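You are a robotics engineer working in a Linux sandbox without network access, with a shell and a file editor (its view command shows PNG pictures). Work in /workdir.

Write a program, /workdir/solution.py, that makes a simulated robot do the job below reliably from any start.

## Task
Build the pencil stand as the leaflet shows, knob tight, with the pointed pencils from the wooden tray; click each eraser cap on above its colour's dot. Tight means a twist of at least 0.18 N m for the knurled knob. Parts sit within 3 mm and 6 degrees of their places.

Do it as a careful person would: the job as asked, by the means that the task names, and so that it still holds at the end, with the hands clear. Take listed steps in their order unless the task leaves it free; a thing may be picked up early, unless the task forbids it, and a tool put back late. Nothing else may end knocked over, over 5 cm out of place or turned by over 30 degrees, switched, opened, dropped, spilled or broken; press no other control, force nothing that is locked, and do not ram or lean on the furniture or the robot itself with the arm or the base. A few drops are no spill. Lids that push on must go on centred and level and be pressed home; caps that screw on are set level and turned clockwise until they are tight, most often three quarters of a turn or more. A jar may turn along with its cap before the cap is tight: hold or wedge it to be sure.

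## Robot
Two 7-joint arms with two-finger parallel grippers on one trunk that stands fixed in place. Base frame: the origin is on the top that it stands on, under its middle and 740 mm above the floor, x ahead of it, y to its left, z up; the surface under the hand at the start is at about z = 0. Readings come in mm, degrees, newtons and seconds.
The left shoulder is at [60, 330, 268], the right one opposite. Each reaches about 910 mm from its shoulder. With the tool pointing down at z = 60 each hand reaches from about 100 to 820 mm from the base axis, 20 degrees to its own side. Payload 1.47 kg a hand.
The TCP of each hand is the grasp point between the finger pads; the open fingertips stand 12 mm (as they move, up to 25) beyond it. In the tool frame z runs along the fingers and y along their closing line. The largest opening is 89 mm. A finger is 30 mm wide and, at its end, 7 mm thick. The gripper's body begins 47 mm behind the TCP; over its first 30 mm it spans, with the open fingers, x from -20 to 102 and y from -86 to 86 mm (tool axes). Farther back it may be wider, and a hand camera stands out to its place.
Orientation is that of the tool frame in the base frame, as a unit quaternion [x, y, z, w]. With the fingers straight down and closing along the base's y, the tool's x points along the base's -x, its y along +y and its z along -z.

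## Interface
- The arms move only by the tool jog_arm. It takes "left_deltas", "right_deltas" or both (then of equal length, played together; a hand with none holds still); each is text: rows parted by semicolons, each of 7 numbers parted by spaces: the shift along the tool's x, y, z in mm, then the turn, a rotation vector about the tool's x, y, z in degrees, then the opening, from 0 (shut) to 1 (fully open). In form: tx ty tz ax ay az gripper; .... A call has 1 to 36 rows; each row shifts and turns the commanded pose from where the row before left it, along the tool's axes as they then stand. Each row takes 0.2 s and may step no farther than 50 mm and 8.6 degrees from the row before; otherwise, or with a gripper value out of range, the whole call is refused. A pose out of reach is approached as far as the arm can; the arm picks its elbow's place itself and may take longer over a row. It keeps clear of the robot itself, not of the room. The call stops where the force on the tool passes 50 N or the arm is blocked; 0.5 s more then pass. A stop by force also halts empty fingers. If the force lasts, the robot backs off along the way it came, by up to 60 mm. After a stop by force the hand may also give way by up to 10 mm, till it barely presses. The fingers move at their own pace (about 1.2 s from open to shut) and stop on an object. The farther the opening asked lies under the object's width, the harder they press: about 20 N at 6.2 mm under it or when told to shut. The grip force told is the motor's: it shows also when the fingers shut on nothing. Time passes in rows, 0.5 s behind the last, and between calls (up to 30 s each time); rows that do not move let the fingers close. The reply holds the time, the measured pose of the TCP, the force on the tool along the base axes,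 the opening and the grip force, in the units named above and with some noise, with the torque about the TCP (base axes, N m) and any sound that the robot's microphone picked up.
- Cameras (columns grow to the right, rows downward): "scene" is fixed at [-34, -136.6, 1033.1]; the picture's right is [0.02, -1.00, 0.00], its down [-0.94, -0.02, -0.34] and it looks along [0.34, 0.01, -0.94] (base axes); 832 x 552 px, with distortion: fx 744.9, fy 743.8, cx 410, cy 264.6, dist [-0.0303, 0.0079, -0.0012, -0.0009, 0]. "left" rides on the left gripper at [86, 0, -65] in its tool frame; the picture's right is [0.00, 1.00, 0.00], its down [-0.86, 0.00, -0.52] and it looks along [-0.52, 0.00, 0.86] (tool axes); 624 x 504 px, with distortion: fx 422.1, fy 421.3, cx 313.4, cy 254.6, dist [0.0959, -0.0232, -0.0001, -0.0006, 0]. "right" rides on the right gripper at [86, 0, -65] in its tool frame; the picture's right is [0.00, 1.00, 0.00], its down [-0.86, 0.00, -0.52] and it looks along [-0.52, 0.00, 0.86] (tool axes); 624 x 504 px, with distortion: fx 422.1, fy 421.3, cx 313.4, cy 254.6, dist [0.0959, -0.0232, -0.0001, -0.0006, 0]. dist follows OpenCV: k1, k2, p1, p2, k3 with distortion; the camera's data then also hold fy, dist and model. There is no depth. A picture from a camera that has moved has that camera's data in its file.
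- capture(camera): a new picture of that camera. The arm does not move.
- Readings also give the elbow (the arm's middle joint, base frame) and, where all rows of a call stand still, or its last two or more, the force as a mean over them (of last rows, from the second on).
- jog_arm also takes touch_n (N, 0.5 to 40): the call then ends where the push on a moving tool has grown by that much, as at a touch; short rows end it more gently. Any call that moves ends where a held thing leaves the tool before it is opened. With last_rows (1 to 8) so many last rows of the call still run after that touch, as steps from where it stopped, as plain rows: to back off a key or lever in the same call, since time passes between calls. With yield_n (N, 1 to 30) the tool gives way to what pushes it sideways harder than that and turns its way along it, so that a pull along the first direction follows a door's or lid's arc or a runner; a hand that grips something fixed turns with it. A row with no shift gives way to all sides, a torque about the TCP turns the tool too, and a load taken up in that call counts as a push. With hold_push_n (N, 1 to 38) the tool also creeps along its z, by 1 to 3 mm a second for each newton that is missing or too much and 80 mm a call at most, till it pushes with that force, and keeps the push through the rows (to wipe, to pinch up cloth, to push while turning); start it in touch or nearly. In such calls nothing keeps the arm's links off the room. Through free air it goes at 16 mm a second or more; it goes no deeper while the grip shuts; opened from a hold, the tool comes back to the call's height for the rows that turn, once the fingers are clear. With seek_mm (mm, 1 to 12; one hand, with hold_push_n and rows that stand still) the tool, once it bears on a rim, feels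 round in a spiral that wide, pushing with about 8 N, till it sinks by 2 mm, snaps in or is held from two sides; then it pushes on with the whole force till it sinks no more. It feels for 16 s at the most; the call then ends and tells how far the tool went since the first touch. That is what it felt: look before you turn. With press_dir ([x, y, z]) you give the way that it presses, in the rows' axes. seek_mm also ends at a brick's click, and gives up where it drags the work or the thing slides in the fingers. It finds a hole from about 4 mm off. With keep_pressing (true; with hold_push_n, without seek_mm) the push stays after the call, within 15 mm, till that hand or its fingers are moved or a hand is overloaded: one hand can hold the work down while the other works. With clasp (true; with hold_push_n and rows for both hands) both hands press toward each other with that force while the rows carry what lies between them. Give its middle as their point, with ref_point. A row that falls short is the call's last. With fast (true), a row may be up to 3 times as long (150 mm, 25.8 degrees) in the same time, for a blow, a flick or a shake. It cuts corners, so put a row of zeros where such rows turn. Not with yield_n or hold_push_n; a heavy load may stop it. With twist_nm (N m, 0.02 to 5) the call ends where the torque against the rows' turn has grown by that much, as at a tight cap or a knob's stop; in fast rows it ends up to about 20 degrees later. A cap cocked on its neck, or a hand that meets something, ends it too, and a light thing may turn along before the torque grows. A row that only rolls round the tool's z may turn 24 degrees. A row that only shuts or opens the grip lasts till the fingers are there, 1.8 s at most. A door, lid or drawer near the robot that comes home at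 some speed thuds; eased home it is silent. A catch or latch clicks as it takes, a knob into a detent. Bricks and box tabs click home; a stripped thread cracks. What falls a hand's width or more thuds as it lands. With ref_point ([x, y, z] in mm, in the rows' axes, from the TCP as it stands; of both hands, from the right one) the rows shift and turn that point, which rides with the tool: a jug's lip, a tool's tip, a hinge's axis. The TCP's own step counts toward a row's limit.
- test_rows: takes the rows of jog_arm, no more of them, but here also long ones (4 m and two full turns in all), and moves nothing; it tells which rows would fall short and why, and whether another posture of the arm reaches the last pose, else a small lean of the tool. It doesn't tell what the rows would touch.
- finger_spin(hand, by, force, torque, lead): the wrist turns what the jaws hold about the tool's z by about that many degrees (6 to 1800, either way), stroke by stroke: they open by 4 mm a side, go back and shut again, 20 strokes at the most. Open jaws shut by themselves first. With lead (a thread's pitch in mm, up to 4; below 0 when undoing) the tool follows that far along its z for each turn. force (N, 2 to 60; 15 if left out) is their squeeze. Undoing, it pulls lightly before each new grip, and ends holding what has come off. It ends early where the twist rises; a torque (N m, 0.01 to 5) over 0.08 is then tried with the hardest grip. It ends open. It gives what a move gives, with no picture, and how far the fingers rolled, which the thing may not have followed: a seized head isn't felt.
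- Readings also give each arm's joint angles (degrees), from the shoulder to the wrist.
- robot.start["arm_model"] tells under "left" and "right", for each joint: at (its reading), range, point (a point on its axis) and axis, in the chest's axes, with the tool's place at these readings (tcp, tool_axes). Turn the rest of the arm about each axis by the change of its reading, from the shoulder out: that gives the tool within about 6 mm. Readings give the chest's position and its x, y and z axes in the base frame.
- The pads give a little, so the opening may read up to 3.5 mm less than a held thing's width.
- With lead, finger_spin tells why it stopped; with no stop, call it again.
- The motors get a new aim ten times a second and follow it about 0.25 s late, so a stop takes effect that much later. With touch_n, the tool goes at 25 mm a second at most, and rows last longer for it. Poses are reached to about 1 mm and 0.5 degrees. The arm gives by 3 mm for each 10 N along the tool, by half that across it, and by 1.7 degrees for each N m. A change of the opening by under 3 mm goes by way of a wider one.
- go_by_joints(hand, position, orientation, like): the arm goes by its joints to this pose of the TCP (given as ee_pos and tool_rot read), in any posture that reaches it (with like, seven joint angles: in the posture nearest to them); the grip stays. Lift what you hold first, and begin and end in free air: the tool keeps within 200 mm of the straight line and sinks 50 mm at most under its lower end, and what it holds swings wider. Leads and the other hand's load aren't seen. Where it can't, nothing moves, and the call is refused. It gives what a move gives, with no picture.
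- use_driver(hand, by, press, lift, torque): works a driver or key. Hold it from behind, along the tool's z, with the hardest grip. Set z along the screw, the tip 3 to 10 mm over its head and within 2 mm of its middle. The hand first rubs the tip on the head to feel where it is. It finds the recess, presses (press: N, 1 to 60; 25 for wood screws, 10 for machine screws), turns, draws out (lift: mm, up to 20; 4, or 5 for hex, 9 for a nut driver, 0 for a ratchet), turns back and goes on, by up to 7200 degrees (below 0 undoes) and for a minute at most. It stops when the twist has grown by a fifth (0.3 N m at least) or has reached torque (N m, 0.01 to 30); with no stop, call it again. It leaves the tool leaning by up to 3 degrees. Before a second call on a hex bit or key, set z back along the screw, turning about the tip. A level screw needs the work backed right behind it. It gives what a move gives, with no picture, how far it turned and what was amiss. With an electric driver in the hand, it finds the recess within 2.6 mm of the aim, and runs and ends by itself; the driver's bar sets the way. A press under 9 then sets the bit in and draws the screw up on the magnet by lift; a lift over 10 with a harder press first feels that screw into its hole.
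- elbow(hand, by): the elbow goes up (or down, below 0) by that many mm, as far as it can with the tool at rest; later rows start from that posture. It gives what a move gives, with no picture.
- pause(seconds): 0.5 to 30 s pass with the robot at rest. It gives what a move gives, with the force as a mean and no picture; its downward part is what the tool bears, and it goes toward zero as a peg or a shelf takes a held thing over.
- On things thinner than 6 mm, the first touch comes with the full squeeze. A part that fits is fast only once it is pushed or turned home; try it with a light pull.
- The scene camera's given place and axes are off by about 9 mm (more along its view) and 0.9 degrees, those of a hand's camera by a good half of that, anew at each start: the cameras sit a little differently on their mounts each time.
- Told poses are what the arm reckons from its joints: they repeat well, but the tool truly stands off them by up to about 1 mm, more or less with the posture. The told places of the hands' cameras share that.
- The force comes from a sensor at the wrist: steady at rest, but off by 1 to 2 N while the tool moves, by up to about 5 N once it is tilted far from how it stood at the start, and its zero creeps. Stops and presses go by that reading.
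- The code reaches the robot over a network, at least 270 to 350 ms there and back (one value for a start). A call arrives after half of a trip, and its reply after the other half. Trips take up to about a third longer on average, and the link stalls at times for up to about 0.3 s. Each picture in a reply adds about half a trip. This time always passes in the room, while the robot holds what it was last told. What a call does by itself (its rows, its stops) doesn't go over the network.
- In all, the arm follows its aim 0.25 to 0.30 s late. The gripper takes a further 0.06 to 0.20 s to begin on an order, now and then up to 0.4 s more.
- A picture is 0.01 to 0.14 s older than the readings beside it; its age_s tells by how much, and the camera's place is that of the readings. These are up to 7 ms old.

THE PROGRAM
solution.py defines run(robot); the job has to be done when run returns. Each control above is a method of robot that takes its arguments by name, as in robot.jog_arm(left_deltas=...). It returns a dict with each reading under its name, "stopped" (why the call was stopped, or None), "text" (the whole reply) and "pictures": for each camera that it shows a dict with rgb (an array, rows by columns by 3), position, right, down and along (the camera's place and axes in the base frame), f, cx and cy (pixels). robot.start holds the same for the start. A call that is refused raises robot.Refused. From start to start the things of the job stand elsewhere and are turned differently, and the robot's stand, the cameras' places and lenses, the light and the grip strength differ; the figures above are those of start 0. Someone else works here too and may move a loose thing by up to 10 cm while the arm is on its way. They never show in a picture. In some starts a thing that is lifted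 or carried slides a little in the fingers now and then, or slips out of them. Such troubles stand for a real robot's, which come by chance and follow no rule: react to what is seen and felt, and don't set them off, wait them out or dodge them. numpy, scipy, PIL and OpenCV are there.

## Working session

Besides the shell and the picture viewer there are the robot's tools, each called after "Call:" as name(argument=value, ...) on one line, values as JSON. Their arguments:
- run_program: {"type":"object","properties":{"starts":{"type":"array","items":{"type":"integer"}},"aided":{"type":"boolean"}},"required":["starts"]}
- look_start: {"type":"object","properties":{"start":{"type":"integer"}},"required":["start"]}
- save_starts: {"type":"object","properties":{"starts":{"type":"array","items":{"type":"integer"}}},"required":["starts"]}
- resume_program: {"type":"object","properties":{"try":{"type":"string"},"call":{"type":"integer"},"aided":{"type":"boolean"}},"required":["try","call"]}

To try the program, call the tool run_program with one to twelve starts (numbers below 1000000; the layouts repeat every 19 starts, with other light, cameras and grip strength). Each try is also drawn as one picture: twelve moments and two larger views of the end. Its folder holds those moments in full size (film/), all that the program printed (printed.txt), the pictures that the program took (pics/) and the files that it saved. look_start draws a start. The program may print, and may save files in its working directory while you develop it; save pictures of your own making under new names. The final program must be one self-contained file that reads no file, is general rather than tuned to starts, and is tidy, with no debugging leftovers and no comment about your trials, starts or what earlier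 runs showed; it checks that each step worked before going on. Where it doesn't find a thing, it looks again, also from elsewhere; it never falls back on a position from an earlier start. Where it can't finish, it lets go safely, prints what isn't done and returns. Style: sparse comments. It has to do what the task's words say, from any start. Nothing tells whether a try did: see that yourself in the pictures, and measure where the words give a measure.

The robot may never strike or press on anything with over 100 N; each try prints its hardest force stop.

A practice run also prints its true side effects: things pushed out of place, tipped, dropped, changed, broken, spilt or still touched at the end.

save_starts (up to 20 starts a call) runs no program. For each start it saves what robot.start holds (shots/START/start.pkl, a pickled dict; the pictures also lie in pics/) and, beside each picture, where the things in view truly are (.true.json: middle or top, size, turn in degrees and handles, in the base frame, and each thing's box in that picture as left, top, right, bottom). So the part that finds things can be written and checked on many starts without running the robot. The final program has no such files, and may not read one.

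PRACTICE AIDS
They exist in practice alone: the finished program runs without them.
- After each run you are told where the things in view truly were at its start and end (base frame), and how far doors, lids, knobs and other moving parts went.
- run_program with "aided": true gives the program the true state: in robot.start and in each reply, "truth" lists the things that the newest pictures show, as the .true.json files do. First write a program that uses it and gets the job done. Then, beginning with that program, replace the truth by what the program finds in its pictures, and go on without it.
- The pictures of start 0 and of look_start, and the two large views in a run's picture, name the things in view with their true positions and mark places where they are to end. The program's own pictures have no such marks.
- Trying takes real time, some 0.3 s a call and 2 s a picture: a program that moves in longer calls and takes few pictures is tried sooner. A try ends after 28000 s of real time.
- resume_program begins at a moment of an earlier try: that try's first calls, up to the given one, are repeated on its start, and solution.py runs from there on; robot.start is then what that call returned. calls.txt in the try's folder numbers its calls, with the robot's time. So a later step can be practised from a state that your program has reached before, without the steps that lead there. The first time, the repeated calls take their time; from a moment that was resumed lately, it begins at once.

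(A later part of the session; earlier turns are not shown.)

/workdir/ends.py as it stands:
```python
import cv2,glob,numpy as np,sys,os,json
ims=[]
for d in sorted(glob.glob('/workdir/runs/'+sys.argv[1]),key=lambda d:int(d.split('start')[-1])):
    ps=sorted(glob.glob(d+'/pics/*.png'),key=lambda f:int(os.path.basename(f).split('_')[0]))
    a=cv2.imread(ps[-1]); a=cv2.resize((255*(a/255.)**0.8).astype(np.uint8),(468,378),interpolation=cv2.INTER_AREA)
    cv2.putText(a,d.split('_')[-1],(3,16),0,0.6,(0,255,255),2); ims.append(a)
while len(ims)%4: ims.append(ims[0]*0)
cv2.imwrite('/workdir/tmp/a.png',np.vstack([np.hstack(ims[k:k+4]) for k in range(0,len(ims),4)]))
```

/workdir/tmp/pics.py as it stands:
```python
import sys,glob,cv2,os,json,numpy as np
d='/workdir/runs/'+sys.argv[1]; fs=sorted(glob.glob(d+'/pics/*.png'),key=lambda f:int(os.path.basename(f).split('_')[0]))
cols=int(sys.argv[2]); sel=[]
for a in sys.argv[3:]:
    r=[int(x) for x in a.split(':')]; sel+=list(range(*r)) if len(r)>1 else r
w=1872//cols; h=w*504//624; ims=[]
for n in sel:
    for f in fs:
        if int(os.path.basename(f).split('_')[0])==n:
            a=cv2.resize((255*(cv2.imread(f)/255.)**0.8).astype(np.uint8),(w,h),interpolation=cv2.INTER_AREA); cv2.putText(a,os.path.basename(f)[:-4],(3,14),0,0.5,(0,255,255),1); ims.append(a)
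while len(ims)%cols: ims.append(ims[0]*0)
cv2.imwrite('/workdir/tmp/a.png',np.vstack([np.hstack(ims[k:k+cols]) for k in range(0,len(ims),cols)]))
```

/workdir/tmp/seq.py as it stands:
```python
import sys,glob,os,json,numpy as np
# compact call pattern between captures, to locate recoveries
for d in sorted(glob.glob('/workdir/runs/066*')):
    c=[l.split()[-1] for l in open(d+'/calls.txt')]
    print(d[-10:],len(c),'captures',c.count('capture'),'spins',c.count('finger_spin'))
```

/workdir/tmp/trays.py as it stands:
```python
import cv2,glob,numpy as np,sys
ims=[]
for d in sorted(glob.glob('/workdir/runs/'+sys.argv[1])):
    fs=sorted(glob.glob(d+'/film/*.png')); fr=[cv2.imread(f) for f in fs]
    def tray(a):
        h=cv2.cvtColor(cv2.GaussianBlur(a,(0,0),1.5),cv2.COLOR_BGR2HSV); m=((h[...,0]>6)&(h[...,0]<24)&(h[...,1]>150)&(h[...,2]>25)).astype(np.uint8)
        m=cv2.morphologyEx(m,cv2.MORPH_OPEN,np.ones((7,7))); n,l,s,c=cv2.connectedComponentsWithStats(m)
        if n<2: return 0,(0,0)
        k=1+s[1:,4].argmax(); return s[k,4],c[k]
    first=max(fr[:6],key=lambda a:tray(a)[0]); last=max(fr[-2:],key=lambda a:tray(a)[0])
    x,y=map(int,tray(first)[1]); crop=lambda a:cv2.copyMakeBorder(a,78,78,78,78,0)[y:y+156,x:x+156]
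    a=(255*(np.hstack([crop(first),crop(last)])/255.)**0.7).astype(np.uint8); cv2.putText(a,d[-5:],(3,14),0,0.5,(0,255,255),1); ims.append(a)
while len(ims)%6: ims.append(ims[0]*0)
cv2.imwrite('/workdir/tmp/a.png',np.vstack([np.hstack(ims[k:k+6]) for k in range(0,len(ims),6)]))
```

Call:
run_program(starts=[19096,19097,19117,19100,19121,19106,19111,523417,777001,90210,314159,654321])

```text
start 19096: the program ran to its end; ended at 1312 s after 662 calls; force stops 0; side effects: none; picture: runs/071_start19096/film.png
truly, at the start (base frame, mm): socket disc middle [199.0, -188.0, 14.0], turned -85.0 degrees; brass spacer middle [268.0, -38.0, 13.0], turned 79.0 degrees; guide disc middle [39.0, -147.0, 13.0], turned 23.0 degrees; top collar middle [429.0, -321.0, 10.0], turned 108.0 degrees; pointed pencil middle [288.0, -534.0, 35.0], turned 160.0 degrees; pointed pencil middle [280.0, -565.0, 35.0], turned -20.0 degrees; pointed pencil middle [258.0, -625.0, 35.0], turned 160.0 degrees; pointed pencil middle [246.0, -655.0, 35.0], turned 160.0 degrees; pointed pencil middle [227.0, -716.0, 34.0], turned -20.0 degrees; pointed pencil middle [212.0, -745.0, 35.0], turned 160.0 degrees; knurled knob middle [364.0, 62.0, 13.0], turned 65.0 degrees; small sign middle [320.0, -44.0, 20.0], turned 57.0 degrees; eraser cap middle [543.0, -145.0, 13.0], turned -70.0 degrees; eraser cap middle [552.0, -91.0, 13.0], turned 89.0 degrees; eraser cap middle [384.0, -242.0, 13.0], turned 93.0 degrees; eraser cap middle [483.0, 64.0, 13.0], turned 98.0 degrees
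truly, at the end (base frame, mm): socket disc middle [270.0, -345.0, 28.0], turned -150.0 degrees; guide disc middle [270.0, -345.0, 81.0], turned -29.0 degrees; top collar middle [270.0, -345.0, 104.0], turned 124.0 degrees; pointed pencil middle [309.0, -366.0, 113.0], turned 90.0 degrees; pointed pencil middle [308.0, -323.0, 113.0], turned -91.0 degrees; pointed pencil middle [271.0, -390.0, 113.0], turned 75.0 degrees; pointed pencil middle [232.0, -369.0, 113.0], turned 59.0 degrees; pointed pencil middle [268.0, -302.0, 113.0], turned -119.0 degrees; pointed pencil middle [233.0, -324.0, 113.0], turned 150.0 degrees; knurled knob middle [270.0, -345.0, 126.0], turned -9.0 degrees; small sign middle [270.0, -345.0, 150.0], turned -89.0 degrees; eraser cap middle [273.0, -393.0, 210.0], turned -89.0 degrees; eraser cap middle [311.0, -365.0, 210.0], turned 90.0 degrees; eraser cap middle [309.0, -325.0, 210.0], turned 116.0 degrees; eraser cap middle [267.0, -303.0, 210.0], turned 90.0 degrees; eraser cap middle [234.0, -325.0, 210.0], turned 90.0 degrees
The pencil stand is built.

start 19097: the program ran to its end; ended at 1358 s after 687 calls; force stops 0; side effects: none; picture: runs/071_start19097/film.png
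truly, at the start (base frame, mm): socket disc middle [285.0, 270.0, 14.0], turned -90.0 degrees; brass spacer middle [454.0, -17.0, 13.0], turned -111.0 degrees; guide disc middle [323.0, 418.0, 13.0], turned -166.0 degrees; top collar middle [594.0, 411.0, 10.0], turned -92.0 degrees; pointed pencil middle [267.0, -32.0, 35.0], turned 169.0 degrees; pointed pencil middle [263.0, -64.0, 35.0], turned -11.0 degrees; pointed pencil middle [250.0, -126.0, 35.0], turned 169.0 degrees; pointed pencil middle [242.0, -158.0, 35.0], turned 169.0 degrees; pointed pencil middle [232.0, -221.0, 34.0], turned -11.0 degrees; pointed pencil middle [222.0, -251.0, 35.0], turned 169.0 degrees; knurled knob middle [397.0, -21.0, 13.0], turned 92.0 degrees; small sign middle [141.0, 110.0, 20.0], turned 171.0 degrees; eraser cap middle [422.0, 168.0, 13.0], turned 79.0 degrees; eraser cap middle [507.0, 397.0, 13.0], turned -58.0 degrees; eraser cap middle [481.0, 167.0, 13.0], turned -174.0 degrees; eraser cap middle [377.0, 279.0, 13.0], turned 106.0 degrees
truly, at the end (base frame, mm): socket disc middle [320.0, 106.0, 28.0], turned -30.0 degrees; guide disc middle [320.0, 106.0, 81.0], turned 150.0 degrees; top collar middle [320.0, 105.0, 104.0], turned -153.0 degrees; pointed pencil middle [282.0, 126.0, 113.0], turned 135.0 degrees; pointed pencil middle [281.0, 85.0, 113.0], turned 59.0 degrees; pointed pencil middle [319.0, 63.0, 113.0], turned 134.0 degrees; pointed pencil middle [319.0, 151.0, 113.0], turned 14.0 degrees; pointed pencil middle [359.0, 84.0, 113.0], turned 165.0 degrees; pointed pencil middle [357.0, 128.0, 113.0], turned 165.0 degrees; knurled knob middle [320.0, 105.0, 126.0], turned 80.0 degrees; small sign middle [320.0, 105.0, 150.0], turned -90.0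 degrees; eraser cap middle [319.0, 64.0, 210.0], turned 93.0 degrees; eraser cap middle [360.0, 84.0, 210.0], turned -89.0 degrees; eraser cap middle [355.0, 128.0, 210.0], turned -91.0 degrees; eraser cap middle [318.0, 152.0, 210.0], turned -90.0 degrees; eraser cap middle [282.0, 125.0, 210.0], turned 90.0 degrees
The pencil stand is built.

start 19117: the program ran to its end; ended at 1520 s after 743 calls; force stops 0; side effects: none; picture: runs/071_start19117/film.png
truly, at the start (base frame, mm): socket disc middle [292.0, 375.0, 14.0], turned 177.0 degrees; brass spacer middle [284.0, 282.0, 13.0], turned 16.0 degrees; top collar middle [507.0, 497.0, 10.0], turned 122.0 degrees; pointed pencil middle [346.0, -29.0, 35.0], turned 164.0 degrees; pointed pencil middle [340.0, -60.0, 35.0], turned -16.0 degrees; pointed pencil middle [321.0, -121.0, 35.0], turned 164.0 degrees; pointed pencil middle [311.0, -152.0, 35.0], turned 164.0 degrees; pointed pencil middle [295.0, -214.0, 34.0], turned -16.0 degrees; pointed pencil middle [283.0, -243.0, 35.0], turned 164.0 degrees; knurled knob middle [583.0, 420.0, 13.0], turned 160.0 degrees; eraser cap middle [315.0, 511.0, 13.0], turned 56.0 degrees; eraser cap middle [456.0, 325.0, 13.0], turned 49.0 degrees; eraser cap middle [384.0, 395.0, 13.0], turned -109.0 degrees; eraser cap middle [527.0, 453.0, 13.0], turned -83.0 degrees; eraser cap middle [81.0, 193.0, 13.0], turned 35.0 degrees; eraser cap middle [452.0, 227.0, 13.0], turned -139.0 degrees
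truly, at the end (base frame, mm): socket disc middle [270.0, 155.0, 28.0], turned 150.0 degrees; guide disc middle [270.0, 155.0, 81.0], turned -30.0 degrees; top collar middle [270.0, 155.0, 104.0], turned 107.0 degrees; pointed pencil middle [269.0, 200.0, 113.0], turned 149.0 degrees; pointed pencil middle [308.0, 179.0, 113.0], turned 74.0 degrees; pointed pencil middle [271.0, 110.0, 113.0], turned 134.0 degrees; pointed pencil middle [309.0, 132.0, 113.0], turned 165.0 degrees; pointed pencil middle [233.0, 132.0, 113.0], turned 120.0 degrees; pointed pencil middle [233.0, 176.0, 113.0], turned 120.0 degrees; knurled knob middle [270.0, 155.0, 126.0], turned -14.0 degrees; small sign middle [270.0, 155.0, 150.0], turned -89.0 degrees; eraser cap middle [272.0, 110.0, 210.0], turned 88.0 degrees; eraser cap middle [310.0, 130.0, 210.0], turned 89.0 degrees; eraser cap middle [309.0, 180.0, 210.0], turned -95.0 degrees; eraser cap middle [267.0, 200.0, 210.0], turned -90.0 degrees; eraser cap middle [234.0, 176.0, 210.0], turned 92.0 degrees
The pencil stand is built.

start 19100: the program ran to its end; ended at 1313 s after 643 calls; force stops 0; side effects: none; picture: runs/071_start19100/film.png
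truly, at the start (base frame, mm): socket disc middle [147.0, 143.0, 14.0], turned 82.0 degrees; brass spacer middle [265.0, 115.0, 13.0], turned -177.0 degrees; guide disc middle [182.0, 369.0, 13.0], turned 179.0 degrees; top collar middle [568.0, 385.0, 10.0], turned 119.0 degrees; pointed pencil middle [213.0, -168.0, 35.0], turned -150.0 degrees; pointed pencil middle [231.0, -195.0, 35.0], turned 30.0 degrees; pointed pencil middle [262.0, -251.0, 35.0], turned -150.0 degrees; pointed pencil middle [277.0, -279.0, 35.0], turned -150.0 degrees; pointed pencil middle [311.0, -333.0, 34.0], turned 30.0 degrees; pointed pencil middle [323.0, -363.0, 35.0], turned -150.0 degrees; knurled knob middle [421.0, 165.0, 13.0], turned -10.0 degrees; small sign middle [287.0, 315.0, 20.0], turned 146.0 degrees; eraser cap middle [461.0, -130.0, 13.0], turned -139.0 degrees; eraser cap middle [543.0, 262.0, 13.0], turned 47.0 degrees; eraser cap middle [517.0, -146.0, 13.0], turned 23.0 degrees; eraser cap middle [505.0, 3.0, 13.0], turned -134.0 degrees
truly, at the end (base frame, mm): socket disc middle [320.0, 5.0, 28.0], turned 91.0 degrees; brass spacer middle [319.0, 6.0, 55.0], turned 154.0 degrees; guide disc middle [320.0, 5.0, 81.0], turned 91.0 degrees; top collar middle [319.0, 5.0, 104.0], turned 75.0 degrees; pointed pencil middle [321.0, 50.0, 113.0], turned 1.0 degrees; pointed pencil middle [360.0, -16.0, 113.0], turned 164.0 degrees; pointed pencil middle [358.0, 27.0, 113.0], turned 180.0 degrees; pointed pencil middle [281.0, 25.0, 113.0], turned 119.0 degrees; pointed pencil middle [322.0, -39.0, 113.0], turned 119.0 degrees; pointed pencil middle [283.0, -17.0, 113.0], turned -150.0 degrees; knurled knob middle [320.0, 5.0, 126.0], turned -85.0 degrees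; small sign middle [320.0, 5.0, 150.0], turned 91.0 degrees; eraser cap middle [324.0, -40.0, 210.0], turned -89.0 degrees; eraser cap middle [361.0, -17.0, 210.0], turned 89.0 degrees; eraser cap middle [360.0, 25.0, 210.0], turned 90.0 degrees; eraser cap middle [323.0, 50.0, 210.0], turned -90.0 degrees
The pencil stand is built.

start 19121: the program ran to its end; ended at 1228 s after 607 calls; force stops 0; side effects: none; picture: runs/071_start19121/film.png
truly, at the start (base frame, mm): socket disc middle [123.0, -194.0, 14.0], turned 87.0 degrees; brass spacer middle [408.0, -491.0, 13.0], turned -102.0 degrees; guide disc middle [286.0, 0.0, 13.0], turned 6.0 degrees; top collar middle [202.0, -344.0, 10.0], turned 104.0 degrees; pointed pencil middle [177.0, -449.0, 35.0], turned -166.0 degrees; pointed pencil middle [187.0, -480.0, 35.0], turned 14.0 degrees; pointed pencil middle [202.0, -542.0, 35.0], turned -166.0 degrees; pointed pencil middle [208.0, -573.0, 35.0], turned -166.0 degrees; pointed pencil middle [226.0, -635.0, 34.0], turned 14.0 degrees; pointed pencil middle [229.0, -667.0, 35.0], turned -166.0 degrees; knurled knob middle [396.0, 52.0, 13.0], turned 33.0 degrees; small sign middle [473.0, 146.0, 20.0], turned 148.0 degrees; eraser cap middle [504.0, -408.0, 13.0], turned -84.0 degrees; eraser cap middle [332.0, -186.0, 13.0], turned -162.0 degrees; eraser cap middle [261.0, -144.0, 13.0], turned 177.0 degrees; eraser cap middle [143.0, -25.0, 13.0], turned 94.0 degrees
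truly, at the end (base frame, mm): socket disc middle [320.0, -295.0, 28.0], turned 30.0 degrees; guide disc middle [320.0, -295.0, 81.0], turned -30.0 degrees; top collar middle [320.0, -295.0, 104.0], turned 149.0 degrees; pointed pencil middle [282.0, -275.0, 113.0], turned -75.0 degrees; pointed pencil middle [319.0, -340.0, 113.0], turned 90.0 degrees; pointed pencil middle [320.0, -252.0, 113.0], turned -75.0 degrees; pointed pencil middle [358.0, -271.0, 113.0], turned -165.0 degrees; pointed pencil middle [357.0, -318.0, 113.0], turned -178.0 degrees; pointed pencil middle [283.0, -317.0, 113.0], turned -151.0 degrees; knurled knob middle [320.0, -295.0, 126.0], turned -22.0 degrees; small sign middle [320.0, -295.0, 150.0], turned -89.0 degrees; eraser cap middle [319.0, -340.0, 210.0], turned -91.0 degrees; eraser cap middle [356.0, -318.0, 210.0], turned 93.0 degrees; eraser cap middle [359.0, -270.0, 210.0], turned 90.0 degrees; eraser cap middle [321.0, -254.0, 210.0], turned 92.0 degrees; eraser cap middle [283.0, -279.0, 210.0], turned -88.0 degrees
The pencil stand is built.

start 19106: the program ran to its end; ended at 1407 s after 681 calls; force stops 0; side effects: none; picture: runs/071_start19106/film.png
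truly, at the start (base frame, mm): socket disc middle [217.0, 369.0, 14.0], turned -9.0 degrees; brass spacer middle [466.0, 615.0, 13.0], turned 3.0 degrees; guide disc middle [62.0, 539.0, 13.0], turned -82.0 degrees; top collar middle [595.0, 447.0, 10.0], turned 132.0 degrees; pointed pencil middle [335.0, 46.0, 35.0], turned 170.0 degrees; pointed pencil middle [331.0, 14.0, 35.0], turned -10.0 degrees; pointed pencil middle [319.0, -49.0, 35.0], turned 170.0 degrees; pointed pencil middle [312.0, -80.0, 35.0], turned 170.0 degrees; pointed pencil middle [303.0, -143.0, 34.0], turned -10.0 degrees; knurled knob middle [551.0, 533.0, 13.0], turned 98.0 degrees; small sign middle [408.0, 172.0, 20.0], turned 170.0 degrees; eraser cap middle [490.0, 414.0, 13.0], turned 79.0 degrees; eraser cap middle [466.0, 548.0, 13.0], turned -173.0 degrees; eraser cap middle [307.0, 453.0, 13.0], turned 56.0 degrees; eraser cap middle [309.0, 501.0, 13.0], turned -33.0 degrees; eraser cap middle [384.0, 271.0, 13.0], turned 99.0 degrees
truly, at the end (base frame, mm): guide disc middle [270.0, 205.0, 81.0], turned 150.0 degrees; pointed pencil middle [271.0, 248.0, 113.0], turned 150.0 degrees; pointed pencil middle [268.0, 162.0, 113.0], turned 134.0 degrees; pointed pencil middle [231.0, 228.0, 113.0], turned 119.0 degrees; pointed pencil middle [233.0, 183.0, 113.0], turned -180.0 degrees; knurled knob middle [270.0, 205.0, 126.0], turned 18.0 degrees; small sign middle [270.0, 205.0, 150.0], turned -90.0 degrees; eraser cap middle [267.0, 164.0, 210.0], turned -88.0 degrees; eraser cap middle [305.0, 225.0, 210.0], turned 90.0 degrees; eraser cap middle [272.0, 246.0, 210.0], turned -88.0 degrees; eraser cap middle [229.0, 228.0, 210.0], turned -90.0 degrees; eraser cap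 middle [234.0, 183.0, 210.0], turned 92.0 degrees; knurled nut middle [100.0, -700.0, 143.0], turned -90.0 degrees; knurled nut middle [100.0, -780.0, 143.0], turned -90.0 degrees; sharpener top middle [100.0, -740.0, 130.0], turned -90.0 degrees; ring gear middle [100.0, -740.0, 113.0], turned -90.0 degrees
The pencil stand is built.

start 19111: the program ran to its end; ended at 1229 s after 601 calls; force stops 0; side effects: none; picture: runs/071_start19111/film.png
truly, at the start (base frame, mm): socket disc middle [307.0, -42.0, 14.0], turned -90.0 degrees; brass spacer middle [414.0, -54.0, 13.0], turned 155.0 degrees; guide disc middle [178.0, 138.0, 13.0], turned -67.0 degrees; top collar middle [659.0, 58.0, 10.0], turned 155.0 degrees; pointed pencil middle [282.0, -362.0, 35.0], turned -171.0 degrees; pointed pencil middle [289.0, -394.0, 35.0], turned 9.0 degrees; pointed pencil middle [299.0, -457.0, 35.0], turned -171.0 degrees; pointed pencil middle [303.0, -489.0, 35.0], turned -171.0 degrees; pointed pencil middle [315.0, -551.0, 34.0], turned 9.0 degrees; pointed pencil middle [316.0, -584.0, 35.0], turned -171.0 degrees; knurled knob middle [461.0, 203.0, 13.0], turned -84.0 degrees; small sign middle [339.0, 128.0, 20.0], turned 71.0 degrees; eraser cap middle [551.0, 29.0, 13.0], turned 17.0 degrees; eraser cap middle [399.0, 79.0, 13.0], turned 35.0 degrees; eraser cap middle [513.0, -298.0, 13.0], turned 45.0 degrees; eraser cap middle [161.0, -179.0, 13.0], turned -145.0 degrees
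truly, at the end (base frame, mm): socket disc middle [320.0, -195.0, 28.0], turned -90.0 degrees; guide disc middle [320.0, -195.0, 81.0], turned -90.0 degrees; top collar middle [320.0, -195.0, 104.0], turned 50.0 degrees; pointed pencil middle [320.0, -149.0, 113.0], turned -76.0 degrees; pointed pencil middle [359.0, -215.0, 113.0], turned 120.0 degrees; pointed pencil middle [359.0, -171.0, 113.0], turned 135.0 degrees; pointed pencil middle [318.0, -239.0, 113.0], turned 120.0 degrees; pointed pencil middle [283.0, -172.0, 113.0], turned -61.0 degrees; pointed pencil middle [283.0, -217.0, 113.0], turned -150.0 degrees; knurled knob middle [320.0, -195.0, 126.0], turned -156.0 degrees; small sign middle [320.0, -195.0, 150.0], turned 90.0 degrees; eraser cap middle [316.0, -239.0, 210.0], turned -89.0 degrees; eraser cap middle [361.0, -213.0, 210.0], turned -89.0 degrees; eraser cap middle [359.0, -169.0, 210.0], turned 90.0 degrees; eraser cap middle [319.0, -148.0, 210.0], turned 91.0 degrees; eraser cap middle [283.0, -171.0, 210.0], turned -89.0 degrees
The pencil stand is built.

start 523417: the program ran to its end; ended at 1431 s after 679 calls; force stops 0; side effects: none; picture: runs/071_start523417/film.png
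truly, at the start (base frame, mm): socket disc middle [147.0, 143.0, 14.0], turned 82.0 degrees; brass spacer middle [265.0, 115.0, 13.0], turned -177.0 degrees; top collar middle [568.0, 385.0, 10.0], turned 119.0 degrees; pointed pencil middle [213.0, -168.0, 35.0], turned -150.0 degrees; pointed pencil middle [231.0, -195.0, 35.0], turned 30.0 degrees; pointed pencil middle [262.0, -251.0, 35.0], turned -150.0 degrees; pointed pencil middle [277.0, -279.0, 35.0], turned -150.0 degrees; pointed pencil middle [311.0, -333.0, 34.0], turned 30.0 degrees; pointed pencil middle [323.0, -363.0, 35.0], turned -150.0 degrees; knurled knob middle [421.0, 165.0, 13.0], turned -10.0 degrees; small sign middle [287.0, 315.0, 20.0], turned 146.0 degrees; eraser cap middle [461.0, -130.0, 13.0], turned -139.0 degrees; eraser cap middle [543.0, 262.0, 13.0], turned 47.0 degrees; eraser cap middle [517.0, -146.0, 13.0], turned 23.0 degrees; eraser cap middle [505.0, 3.0, 13.0], turned -134.0 degrees; eraser cap middle [457.0, 376.0, 13.0], turned 47.0 degrees
truly, at the end (base frame, mm): socket disc middle [320.0, 5.0, 28.0], turned 90.0 degrees; guide disc middle [320.0, 5.0, 81.0], turned 90.0 degrees; top collar middle [320.0, 5.0, 104.0], turned 74.0 degrees; pointed pencil middle [321.0, -40.0, 113.0], turned 133.0 degrees; pointed pencil middle [283.0, -17.0, 113.0], turned 15.0 degrees; pointed pencil middle [282.0, 29.0, 113.0], turned 105.0 degrees; pointed pencil middle [319.0, 49.0, 113.0], turned 0.0 degrees; pointed pencil middle [359.0, -18.0, 113.0], turned 164.0 degrees; pointed pencil middle [360.0, 27.0, 113.0], turned 179.0 degrees; knurled knob middle [320.0, 5.0, 126.0], turned -69.0 degrees; small sign middle [320.0, 5.0, 150.0], turned 90.0 degrees; eraser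 cap middle [322.0, -41.0, 210.0], turned -89.0 degrees; eraser cap middle [361.0, -18.0, 210.0], turned 89.0 degrees; eraser cap middle [361.0, 27.0, 210.0], turned 90.0 degrees; eraser cap middle [319.0, 49.0, 210.0], turned -64.0 degrees; eraser cap middle [281.0, 32.0, 210.0], turned 90.0 degrees
The pencil stand is built.

start 777001: the program ran to its end; ended at 1317 s after 632 calls; force stops 0; side effects: none; picture: runs/071_start777001/film.png
truly, at the start (base frame, mm): socket disc middle [285.0, 270.0, 14.0], turned -90.0 degrees; brass spacer middle [93.0, 171.0, 13.0], turned 45.0 degrees; top collar middle [468.0, 502.0, 10.0], turned 107.0 degrees; pointed pencil middle [355.0, -53.0, 35.0], turned 159.0 degrees; pointed pencil middle [345.0, -83.0, 35.0], turned -21.0 degrees; pointed pencil middle [322.0, -143.0, 35.0], turned 159.0 degrees; pointed pencil middle [309.0, -172.0, 35.0], turned 159.0 degrees; pointed pencil middle [288.0, -233.0, 34.0], turned -21.0 degrees; pointed pencil middle [273.0, -261.0, 35.0], turned 159.0 degrees; knurled knob middle [380.0, 440.0, 13.0], turned -80.0 degrees; small sign middle [642.0, 427.0, 20.0], turned 100.0 degrees; eraser cap middle [457.0, 136.0, 13.0], turned 28.0 degrees; eraser cap middle [485.0, 173.0, 13.0], turned -60.0 degrees; eraser cap middle [212.0, 157.0, 13.0], turned -164.0 degrees; eraser cap middle [433.0, 241.0, 13.0], turned -95.0 degrees; eraser cap middle [425.0, 193.0, 13.0], turned 55.0 degrees
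truly, at the end (base frame, mm): socket disc middle [320.0, 105.0, 28.0], turned -30.0 degrees; guide disc middle [320.0, 105.0, 81.0], turned -90.0 degrees; top collar middle [321.0, 105.0, 104.0], turned 31.0 degrees; pointed pencil middle [359.0, 128.0, 113.0], turned -136.0 degrees; pointed pencil middle [358.0, 82.0, 113.0], turned 90.0 degrees; pointed pencil middle [321.0, 150.0, 113.0], turned -121.0 degrees; pointed pencil middle [282.0, 126.0, 113.0], turned 89.0 degrees; pointed pencil middle [319.0, 59.0, 113.0], turned 89.0 degrees; pointed pencil middle [282.0, 85.0, 113.0], turned 89.0 degrees; knurled knob middle [320.0, 105.0, 126.0], turned -162.0 degrees; small sign middle [320.0, 105.0, 150.0], turned 89.0 degrees; eraser cap middle [319.0, 56.0, 210.0], turned 91.0 degrees; eraser cap middle [358.0, 79.0, 210.0], turned 91.0 degrees; eraser cap middle [360.0, 129.0, 210.0], turned 91.0 degrees; eraser cap middle [322.0, 151.0, 210.0], turned -88.0 degrees; eraser cap middle [282.0, 124.0, 210.0], turned 90.0 degrees
The pencil stand is built.

start 90210: the program ran to its end; ended at 1526 s after 705 calls; force stops 0; side effects: none; picture: runs/071_start90210/film.png
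truly, at the start (base frame, mm): socket disc middle [232.0, 107.0, 14.0], turned -90.0 degrees; brass spacer middle [364.0, 326.0, 13.0], turned 95.0 degrees; guide disc middle [101.0, 201.0, 13.0], turned -90.0 degrees; top collar middle [137.0, 63.0, 10.0], turned -168.0 degrees; pointed pencil middle [344.0, -177.0, 35.0], turned 177.0 degrees; pointed pencil middle [344.0, -209.0, 35.0], turned -3.0 degrees; pointed pencil middle [340.0, -273.0, 35.0], turned 177.0 degrees; pointed pencil middle [338.0, -304.0, 35.0], turned 177.0 degrees; pointed pencil middle [337.0, -368.0, 34.0], turned -3.0 degrees; pointed pencil middle [331.0, -400.0, 35.0], turned 177.0 degrees; knurled knob middle [336.0, 166.0, 13.0], turned -7.0 degrees; small sign middle [535.0, 197.0, 20.0], turned 77.0 degrees; eraser cap middle [365.0, 232.0, 13.0], turned -38.0 degrees; eraser cap middle [424.0, -20.0, 13.0], turned 153.0 degrees; eraser cap middle [444.0, -69.0, 13.0], turned 144.0 degrees; eraser cap middle [258.0, 266.0, 13.0], turned -152.0 degrees
truly, at the end (base frame, mm): socket disc middle [270.0, -45.0, 28.0], turned -90.0 degrees; guide disc middle [270.0, -45.0, 81.0], turned -90.0 degrees; top collar middle [271.0, -45.0, 104.0], turned 177.0 degrees; pointed pencil middle [268.0, -89.0, 113.0], turned 119.0 degrees; pointed pencil middle [230.0, -22.0, 113.0], turned -31.0 degrees; pointed pencil middle [308.0, -66.0, 113.0], turned 134.0 degrees; pointed pencil middle [271.0, -1.0, 113.0], turned -120.0 degrees; pointed pencil middle [310.0, -23.0, 113.0], turned 164.0 degrees; pointed pencil middle [231.0, -67.0, 113.0], turned 16.0 degrees; knurled knob middle [270.0, -45.0, 126.0], turned -30.0 degrees; small sign middle [270.0, -45.0, 150.0], turned 90.0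 degrees; eraser cap middle [266.0, -89.0, 210.0], turned -91.0 degrees; eraser cap middle [308.0, -64.0, 210.0], turned -89.0 degrees; eraser cap middle [312.0, -24.0, 210.0], turned -91.0 degrees; eraser cap middle [272.0, -1.0, 210.0], turned -88.0 degrees; eraser cap middle [229.0, -20.0, 210.0], turned 90.0 degrees
The pencil stand is built.

start 314159: the program ran to its end; ended at 1248 s after 621 calls; force stops 0; side effects: none; picture: runs/071_start314159/film.png
truly, at the start (base frame, mm): socket disc middle [203.0, 314.0, 14.0], turned -97.0 degrees; brass spacer middle [407.0, 118.0, 13.0], turned 125.0 degrees; guide disc middle [227.0, 495.0, 13.0], turned -98.0 degrees; top collar middle [345.0, 410.0, 10.0], turned 90.0 degrees; pointed pencil middle [213.0, 0.0, 35.0], turned -175.0 degrees; pointed pencil middle [217.0, -32.0, 35.0], turned 5.0 degrees; pointed pencil middle [222.0, -95.0, 35.0], turned -175.0 degrees; pointed pencil middle [223.0, -127.0, 35.0], turned -175.0 degrees; pointed pencil middle [231.0, -191.0, 34.0], turned 5.0 degrees; pointed pencil middle [229.0, -223.0, 35.0], turned -175.0 degrees; knurled knob middle [346.0, 17.0, 13.0], turned -89.0 degrees; small sign middle [340.0, 343.0, 20.0], turned 157.0 degrees; eraser cap middle [379.0, 494.0, 13.0], turned 50.0 degrees; eraser cap middle [317.0, 454.0, 13.0], turned -131.0 degrees; eraser cap middle [565.0, 428.0, 13.0], turned 126.0 degrees; eraser cap middle [403.0, 536.0, 13.0], turned 65.0 degrees
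truly, at the end (base frame, mm): socket disc middle [270.0, 155.0, 28.0], turned -150.0 degrees; guide disc middle [270.0, 155.0, 81.0], turned 150.0 degrees; top collar middle [270.0, 154.0, 104.0], turned 90.0 degrees; pointed pencil middle [270.0, 201.0, 113.0], turned 149.0 degrees; pointed pencil middle [231.0, 179.0, 113.0], turned 118.0 degrees; pointed pencil middle [310.0, 178.0, 113.0], turned 151.0 degrees; pointed pencil middle [307.0, 133.0, 113.0], turned 135.0 degrees; pointed pencil middle [270.0, 110.0, 113.0], turned 120.0 degrees; pointed pencil middle [231.0, 134.0, 113.0], turned 135.0 degrees; knurled knob middle [270.0, 155.0, 126.0], turned -118.0 degrees; small sign middle [270.0, 155.0, 150.0], turned 90.0 degrees; eraser cap middle [270.0, 109.0, 210.0], turned 91.0 degrees; eraser cap middle [306.0, 132.0, 210.0], turned -88.0 degrees; eraser cap middle [312.0, 178.0, 210.0], turned 91.0 degrees; eraser cap middle [270.0, 202.0, 210.0], turned 90.0 degrees; eraser cap middle [230.0, 180.0, 210.0], turned -92.0 degrees
The pencil stand is built.

start 654321: the program ran to its end; ended at 1543 s after 730 calls; force stops 0; side effects: none; picture: runs/071_start654321/film.png
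truly, at the start (base frame, mm): socket disc middle [290.0, 159.0, 14.0], turned -3.0 degrees; brass spacer middle [535.0, 395.0, 13.0], turned 163.0 degrees; guide disc middle [281.0, 317.0, 13.0], turned -90.0 degrees; top collar middle [406.0, 208.0, 10.0], turned 20.0 degrees; pointed pencil middle [354.0, -188.0, 35.0], turned 171.0 degrees; pointed pencil middle [351.0, -220.0, 35.0], turned -9.0 degrees; pointed pencil middle [340.0, -283.0, 35.0], turned 171.0 degrees; pointed pencil middle [334.0, -314.0, 35.0], turned 171.0 degrees; pointed pencil middle [326.0, -378.0, 34.0], turned -9.0 degrees; pointed pencil middle [317.0, -409.0, 35.0], turned 171.0 degrees; knurled knob middle [413.0, 144.0, 13.0], turned -99.0 degrees; small sign middle [375.0, 364.0, 20.0], turned -2.0 degrees; eraser cap middle [178.0, 289.0, 13.0], turned 116.0 degrees; eraser cap middle [444.0, 332.0, 13.0], turned -69.0 degrees; eraser cap middle [436.0, 17.0, 13.0], turned 171.0 degrees; eraser cap middle [561.0, 313.0, 13.0], turned 144.0 degrees
truly, at the end (base frame, mm): socket disc middle [320.0, 5.0, 28.0], turned 30.0 degrees; guide disc middle [320.0, 5.0, 81.0], turned -90.0 degrees; top collar middle [319.0, 5.0, 104.0], turned 5.0 degrees; pointed pencil middle [282.0, -16.0, 113.0], turned 14.0 degrees; pointed pencil middle [322.0, -39.0, 113.0], turned 119.0 degrees; pointed pencil middle [282.0, 28.0, 113.0], turned 105.0 degrees; pointed pencil middle [322.0, 49.0, 113.0], turned 0.0 degrees; pointed pencil middle [359.0, 26.0, 113.0], turned 180.0 degrees; pointed pencil middle [359.0, -19.0, 113.0], turned 164.0 degrees; knurled knob middle [320.0, 5.0, 126.0], turned -136.0 degrees; small sign middle [320.0, 5.0, 150.0], turned 91.0 degrees; eraser cap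 middle [323.0, -39.0, 210.0], turned 90.0 degrees; eraser cap middle [359.0, -21.0, 210.0], turned -94.0 degrees; eraser cap middle [361.0, 26.0, 210.0], turned 95.0 degrees; eraser cap middle [323.0, 49.0, 210.0], turned 92.0 degrees; eraser cap middle [281.0, 29.0, 210.0], turned -90.0 degrees
The pencil stand is built.
```

```bash
cd /workdir && cat runs/071*/printed.txt | sort | uniq -c; sed -i 's#066\*#071*#' tmp/seq.py && python3 tmp/seq.py; OMP_NUM_THREADS=1 python3 tmp/trays.py '071*'; cp tmp/a.png tmp/b.png; OMP_NUM_THREADS=1 python3 ends.py '071*'; for s in 19117 654321 90210 19097 19106 523417 19096; do OMP_NUM_THREADS=1; cp tmp/a.png tmp/keep.png; python3 tmp/pics.py 071_start$s 16 85:900; cp tmp/a.png tmp/s$s.png; cp tmp/keep.png tmp/a.png; done
```

```text
     12 The pencil stand is built.
start19096 662 captures 127 spins 3
start19097 687 captures 136 spins 3
start19100 643 captures 120 spins 3
start19106 681 captures 137 spins 3
start19111 601 captures 117 spins 3
start19117 743 captures 135 spins 3
start19121 607 captures 119 spins 3
tart314159 621 captures 117 spins 3
tart523417 679 captures 129 spins 3
tart654321 730 captures 139 spins 3
tart777001 632 captures 119 spins 3
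start90210 705 captures 123 spins 3
```

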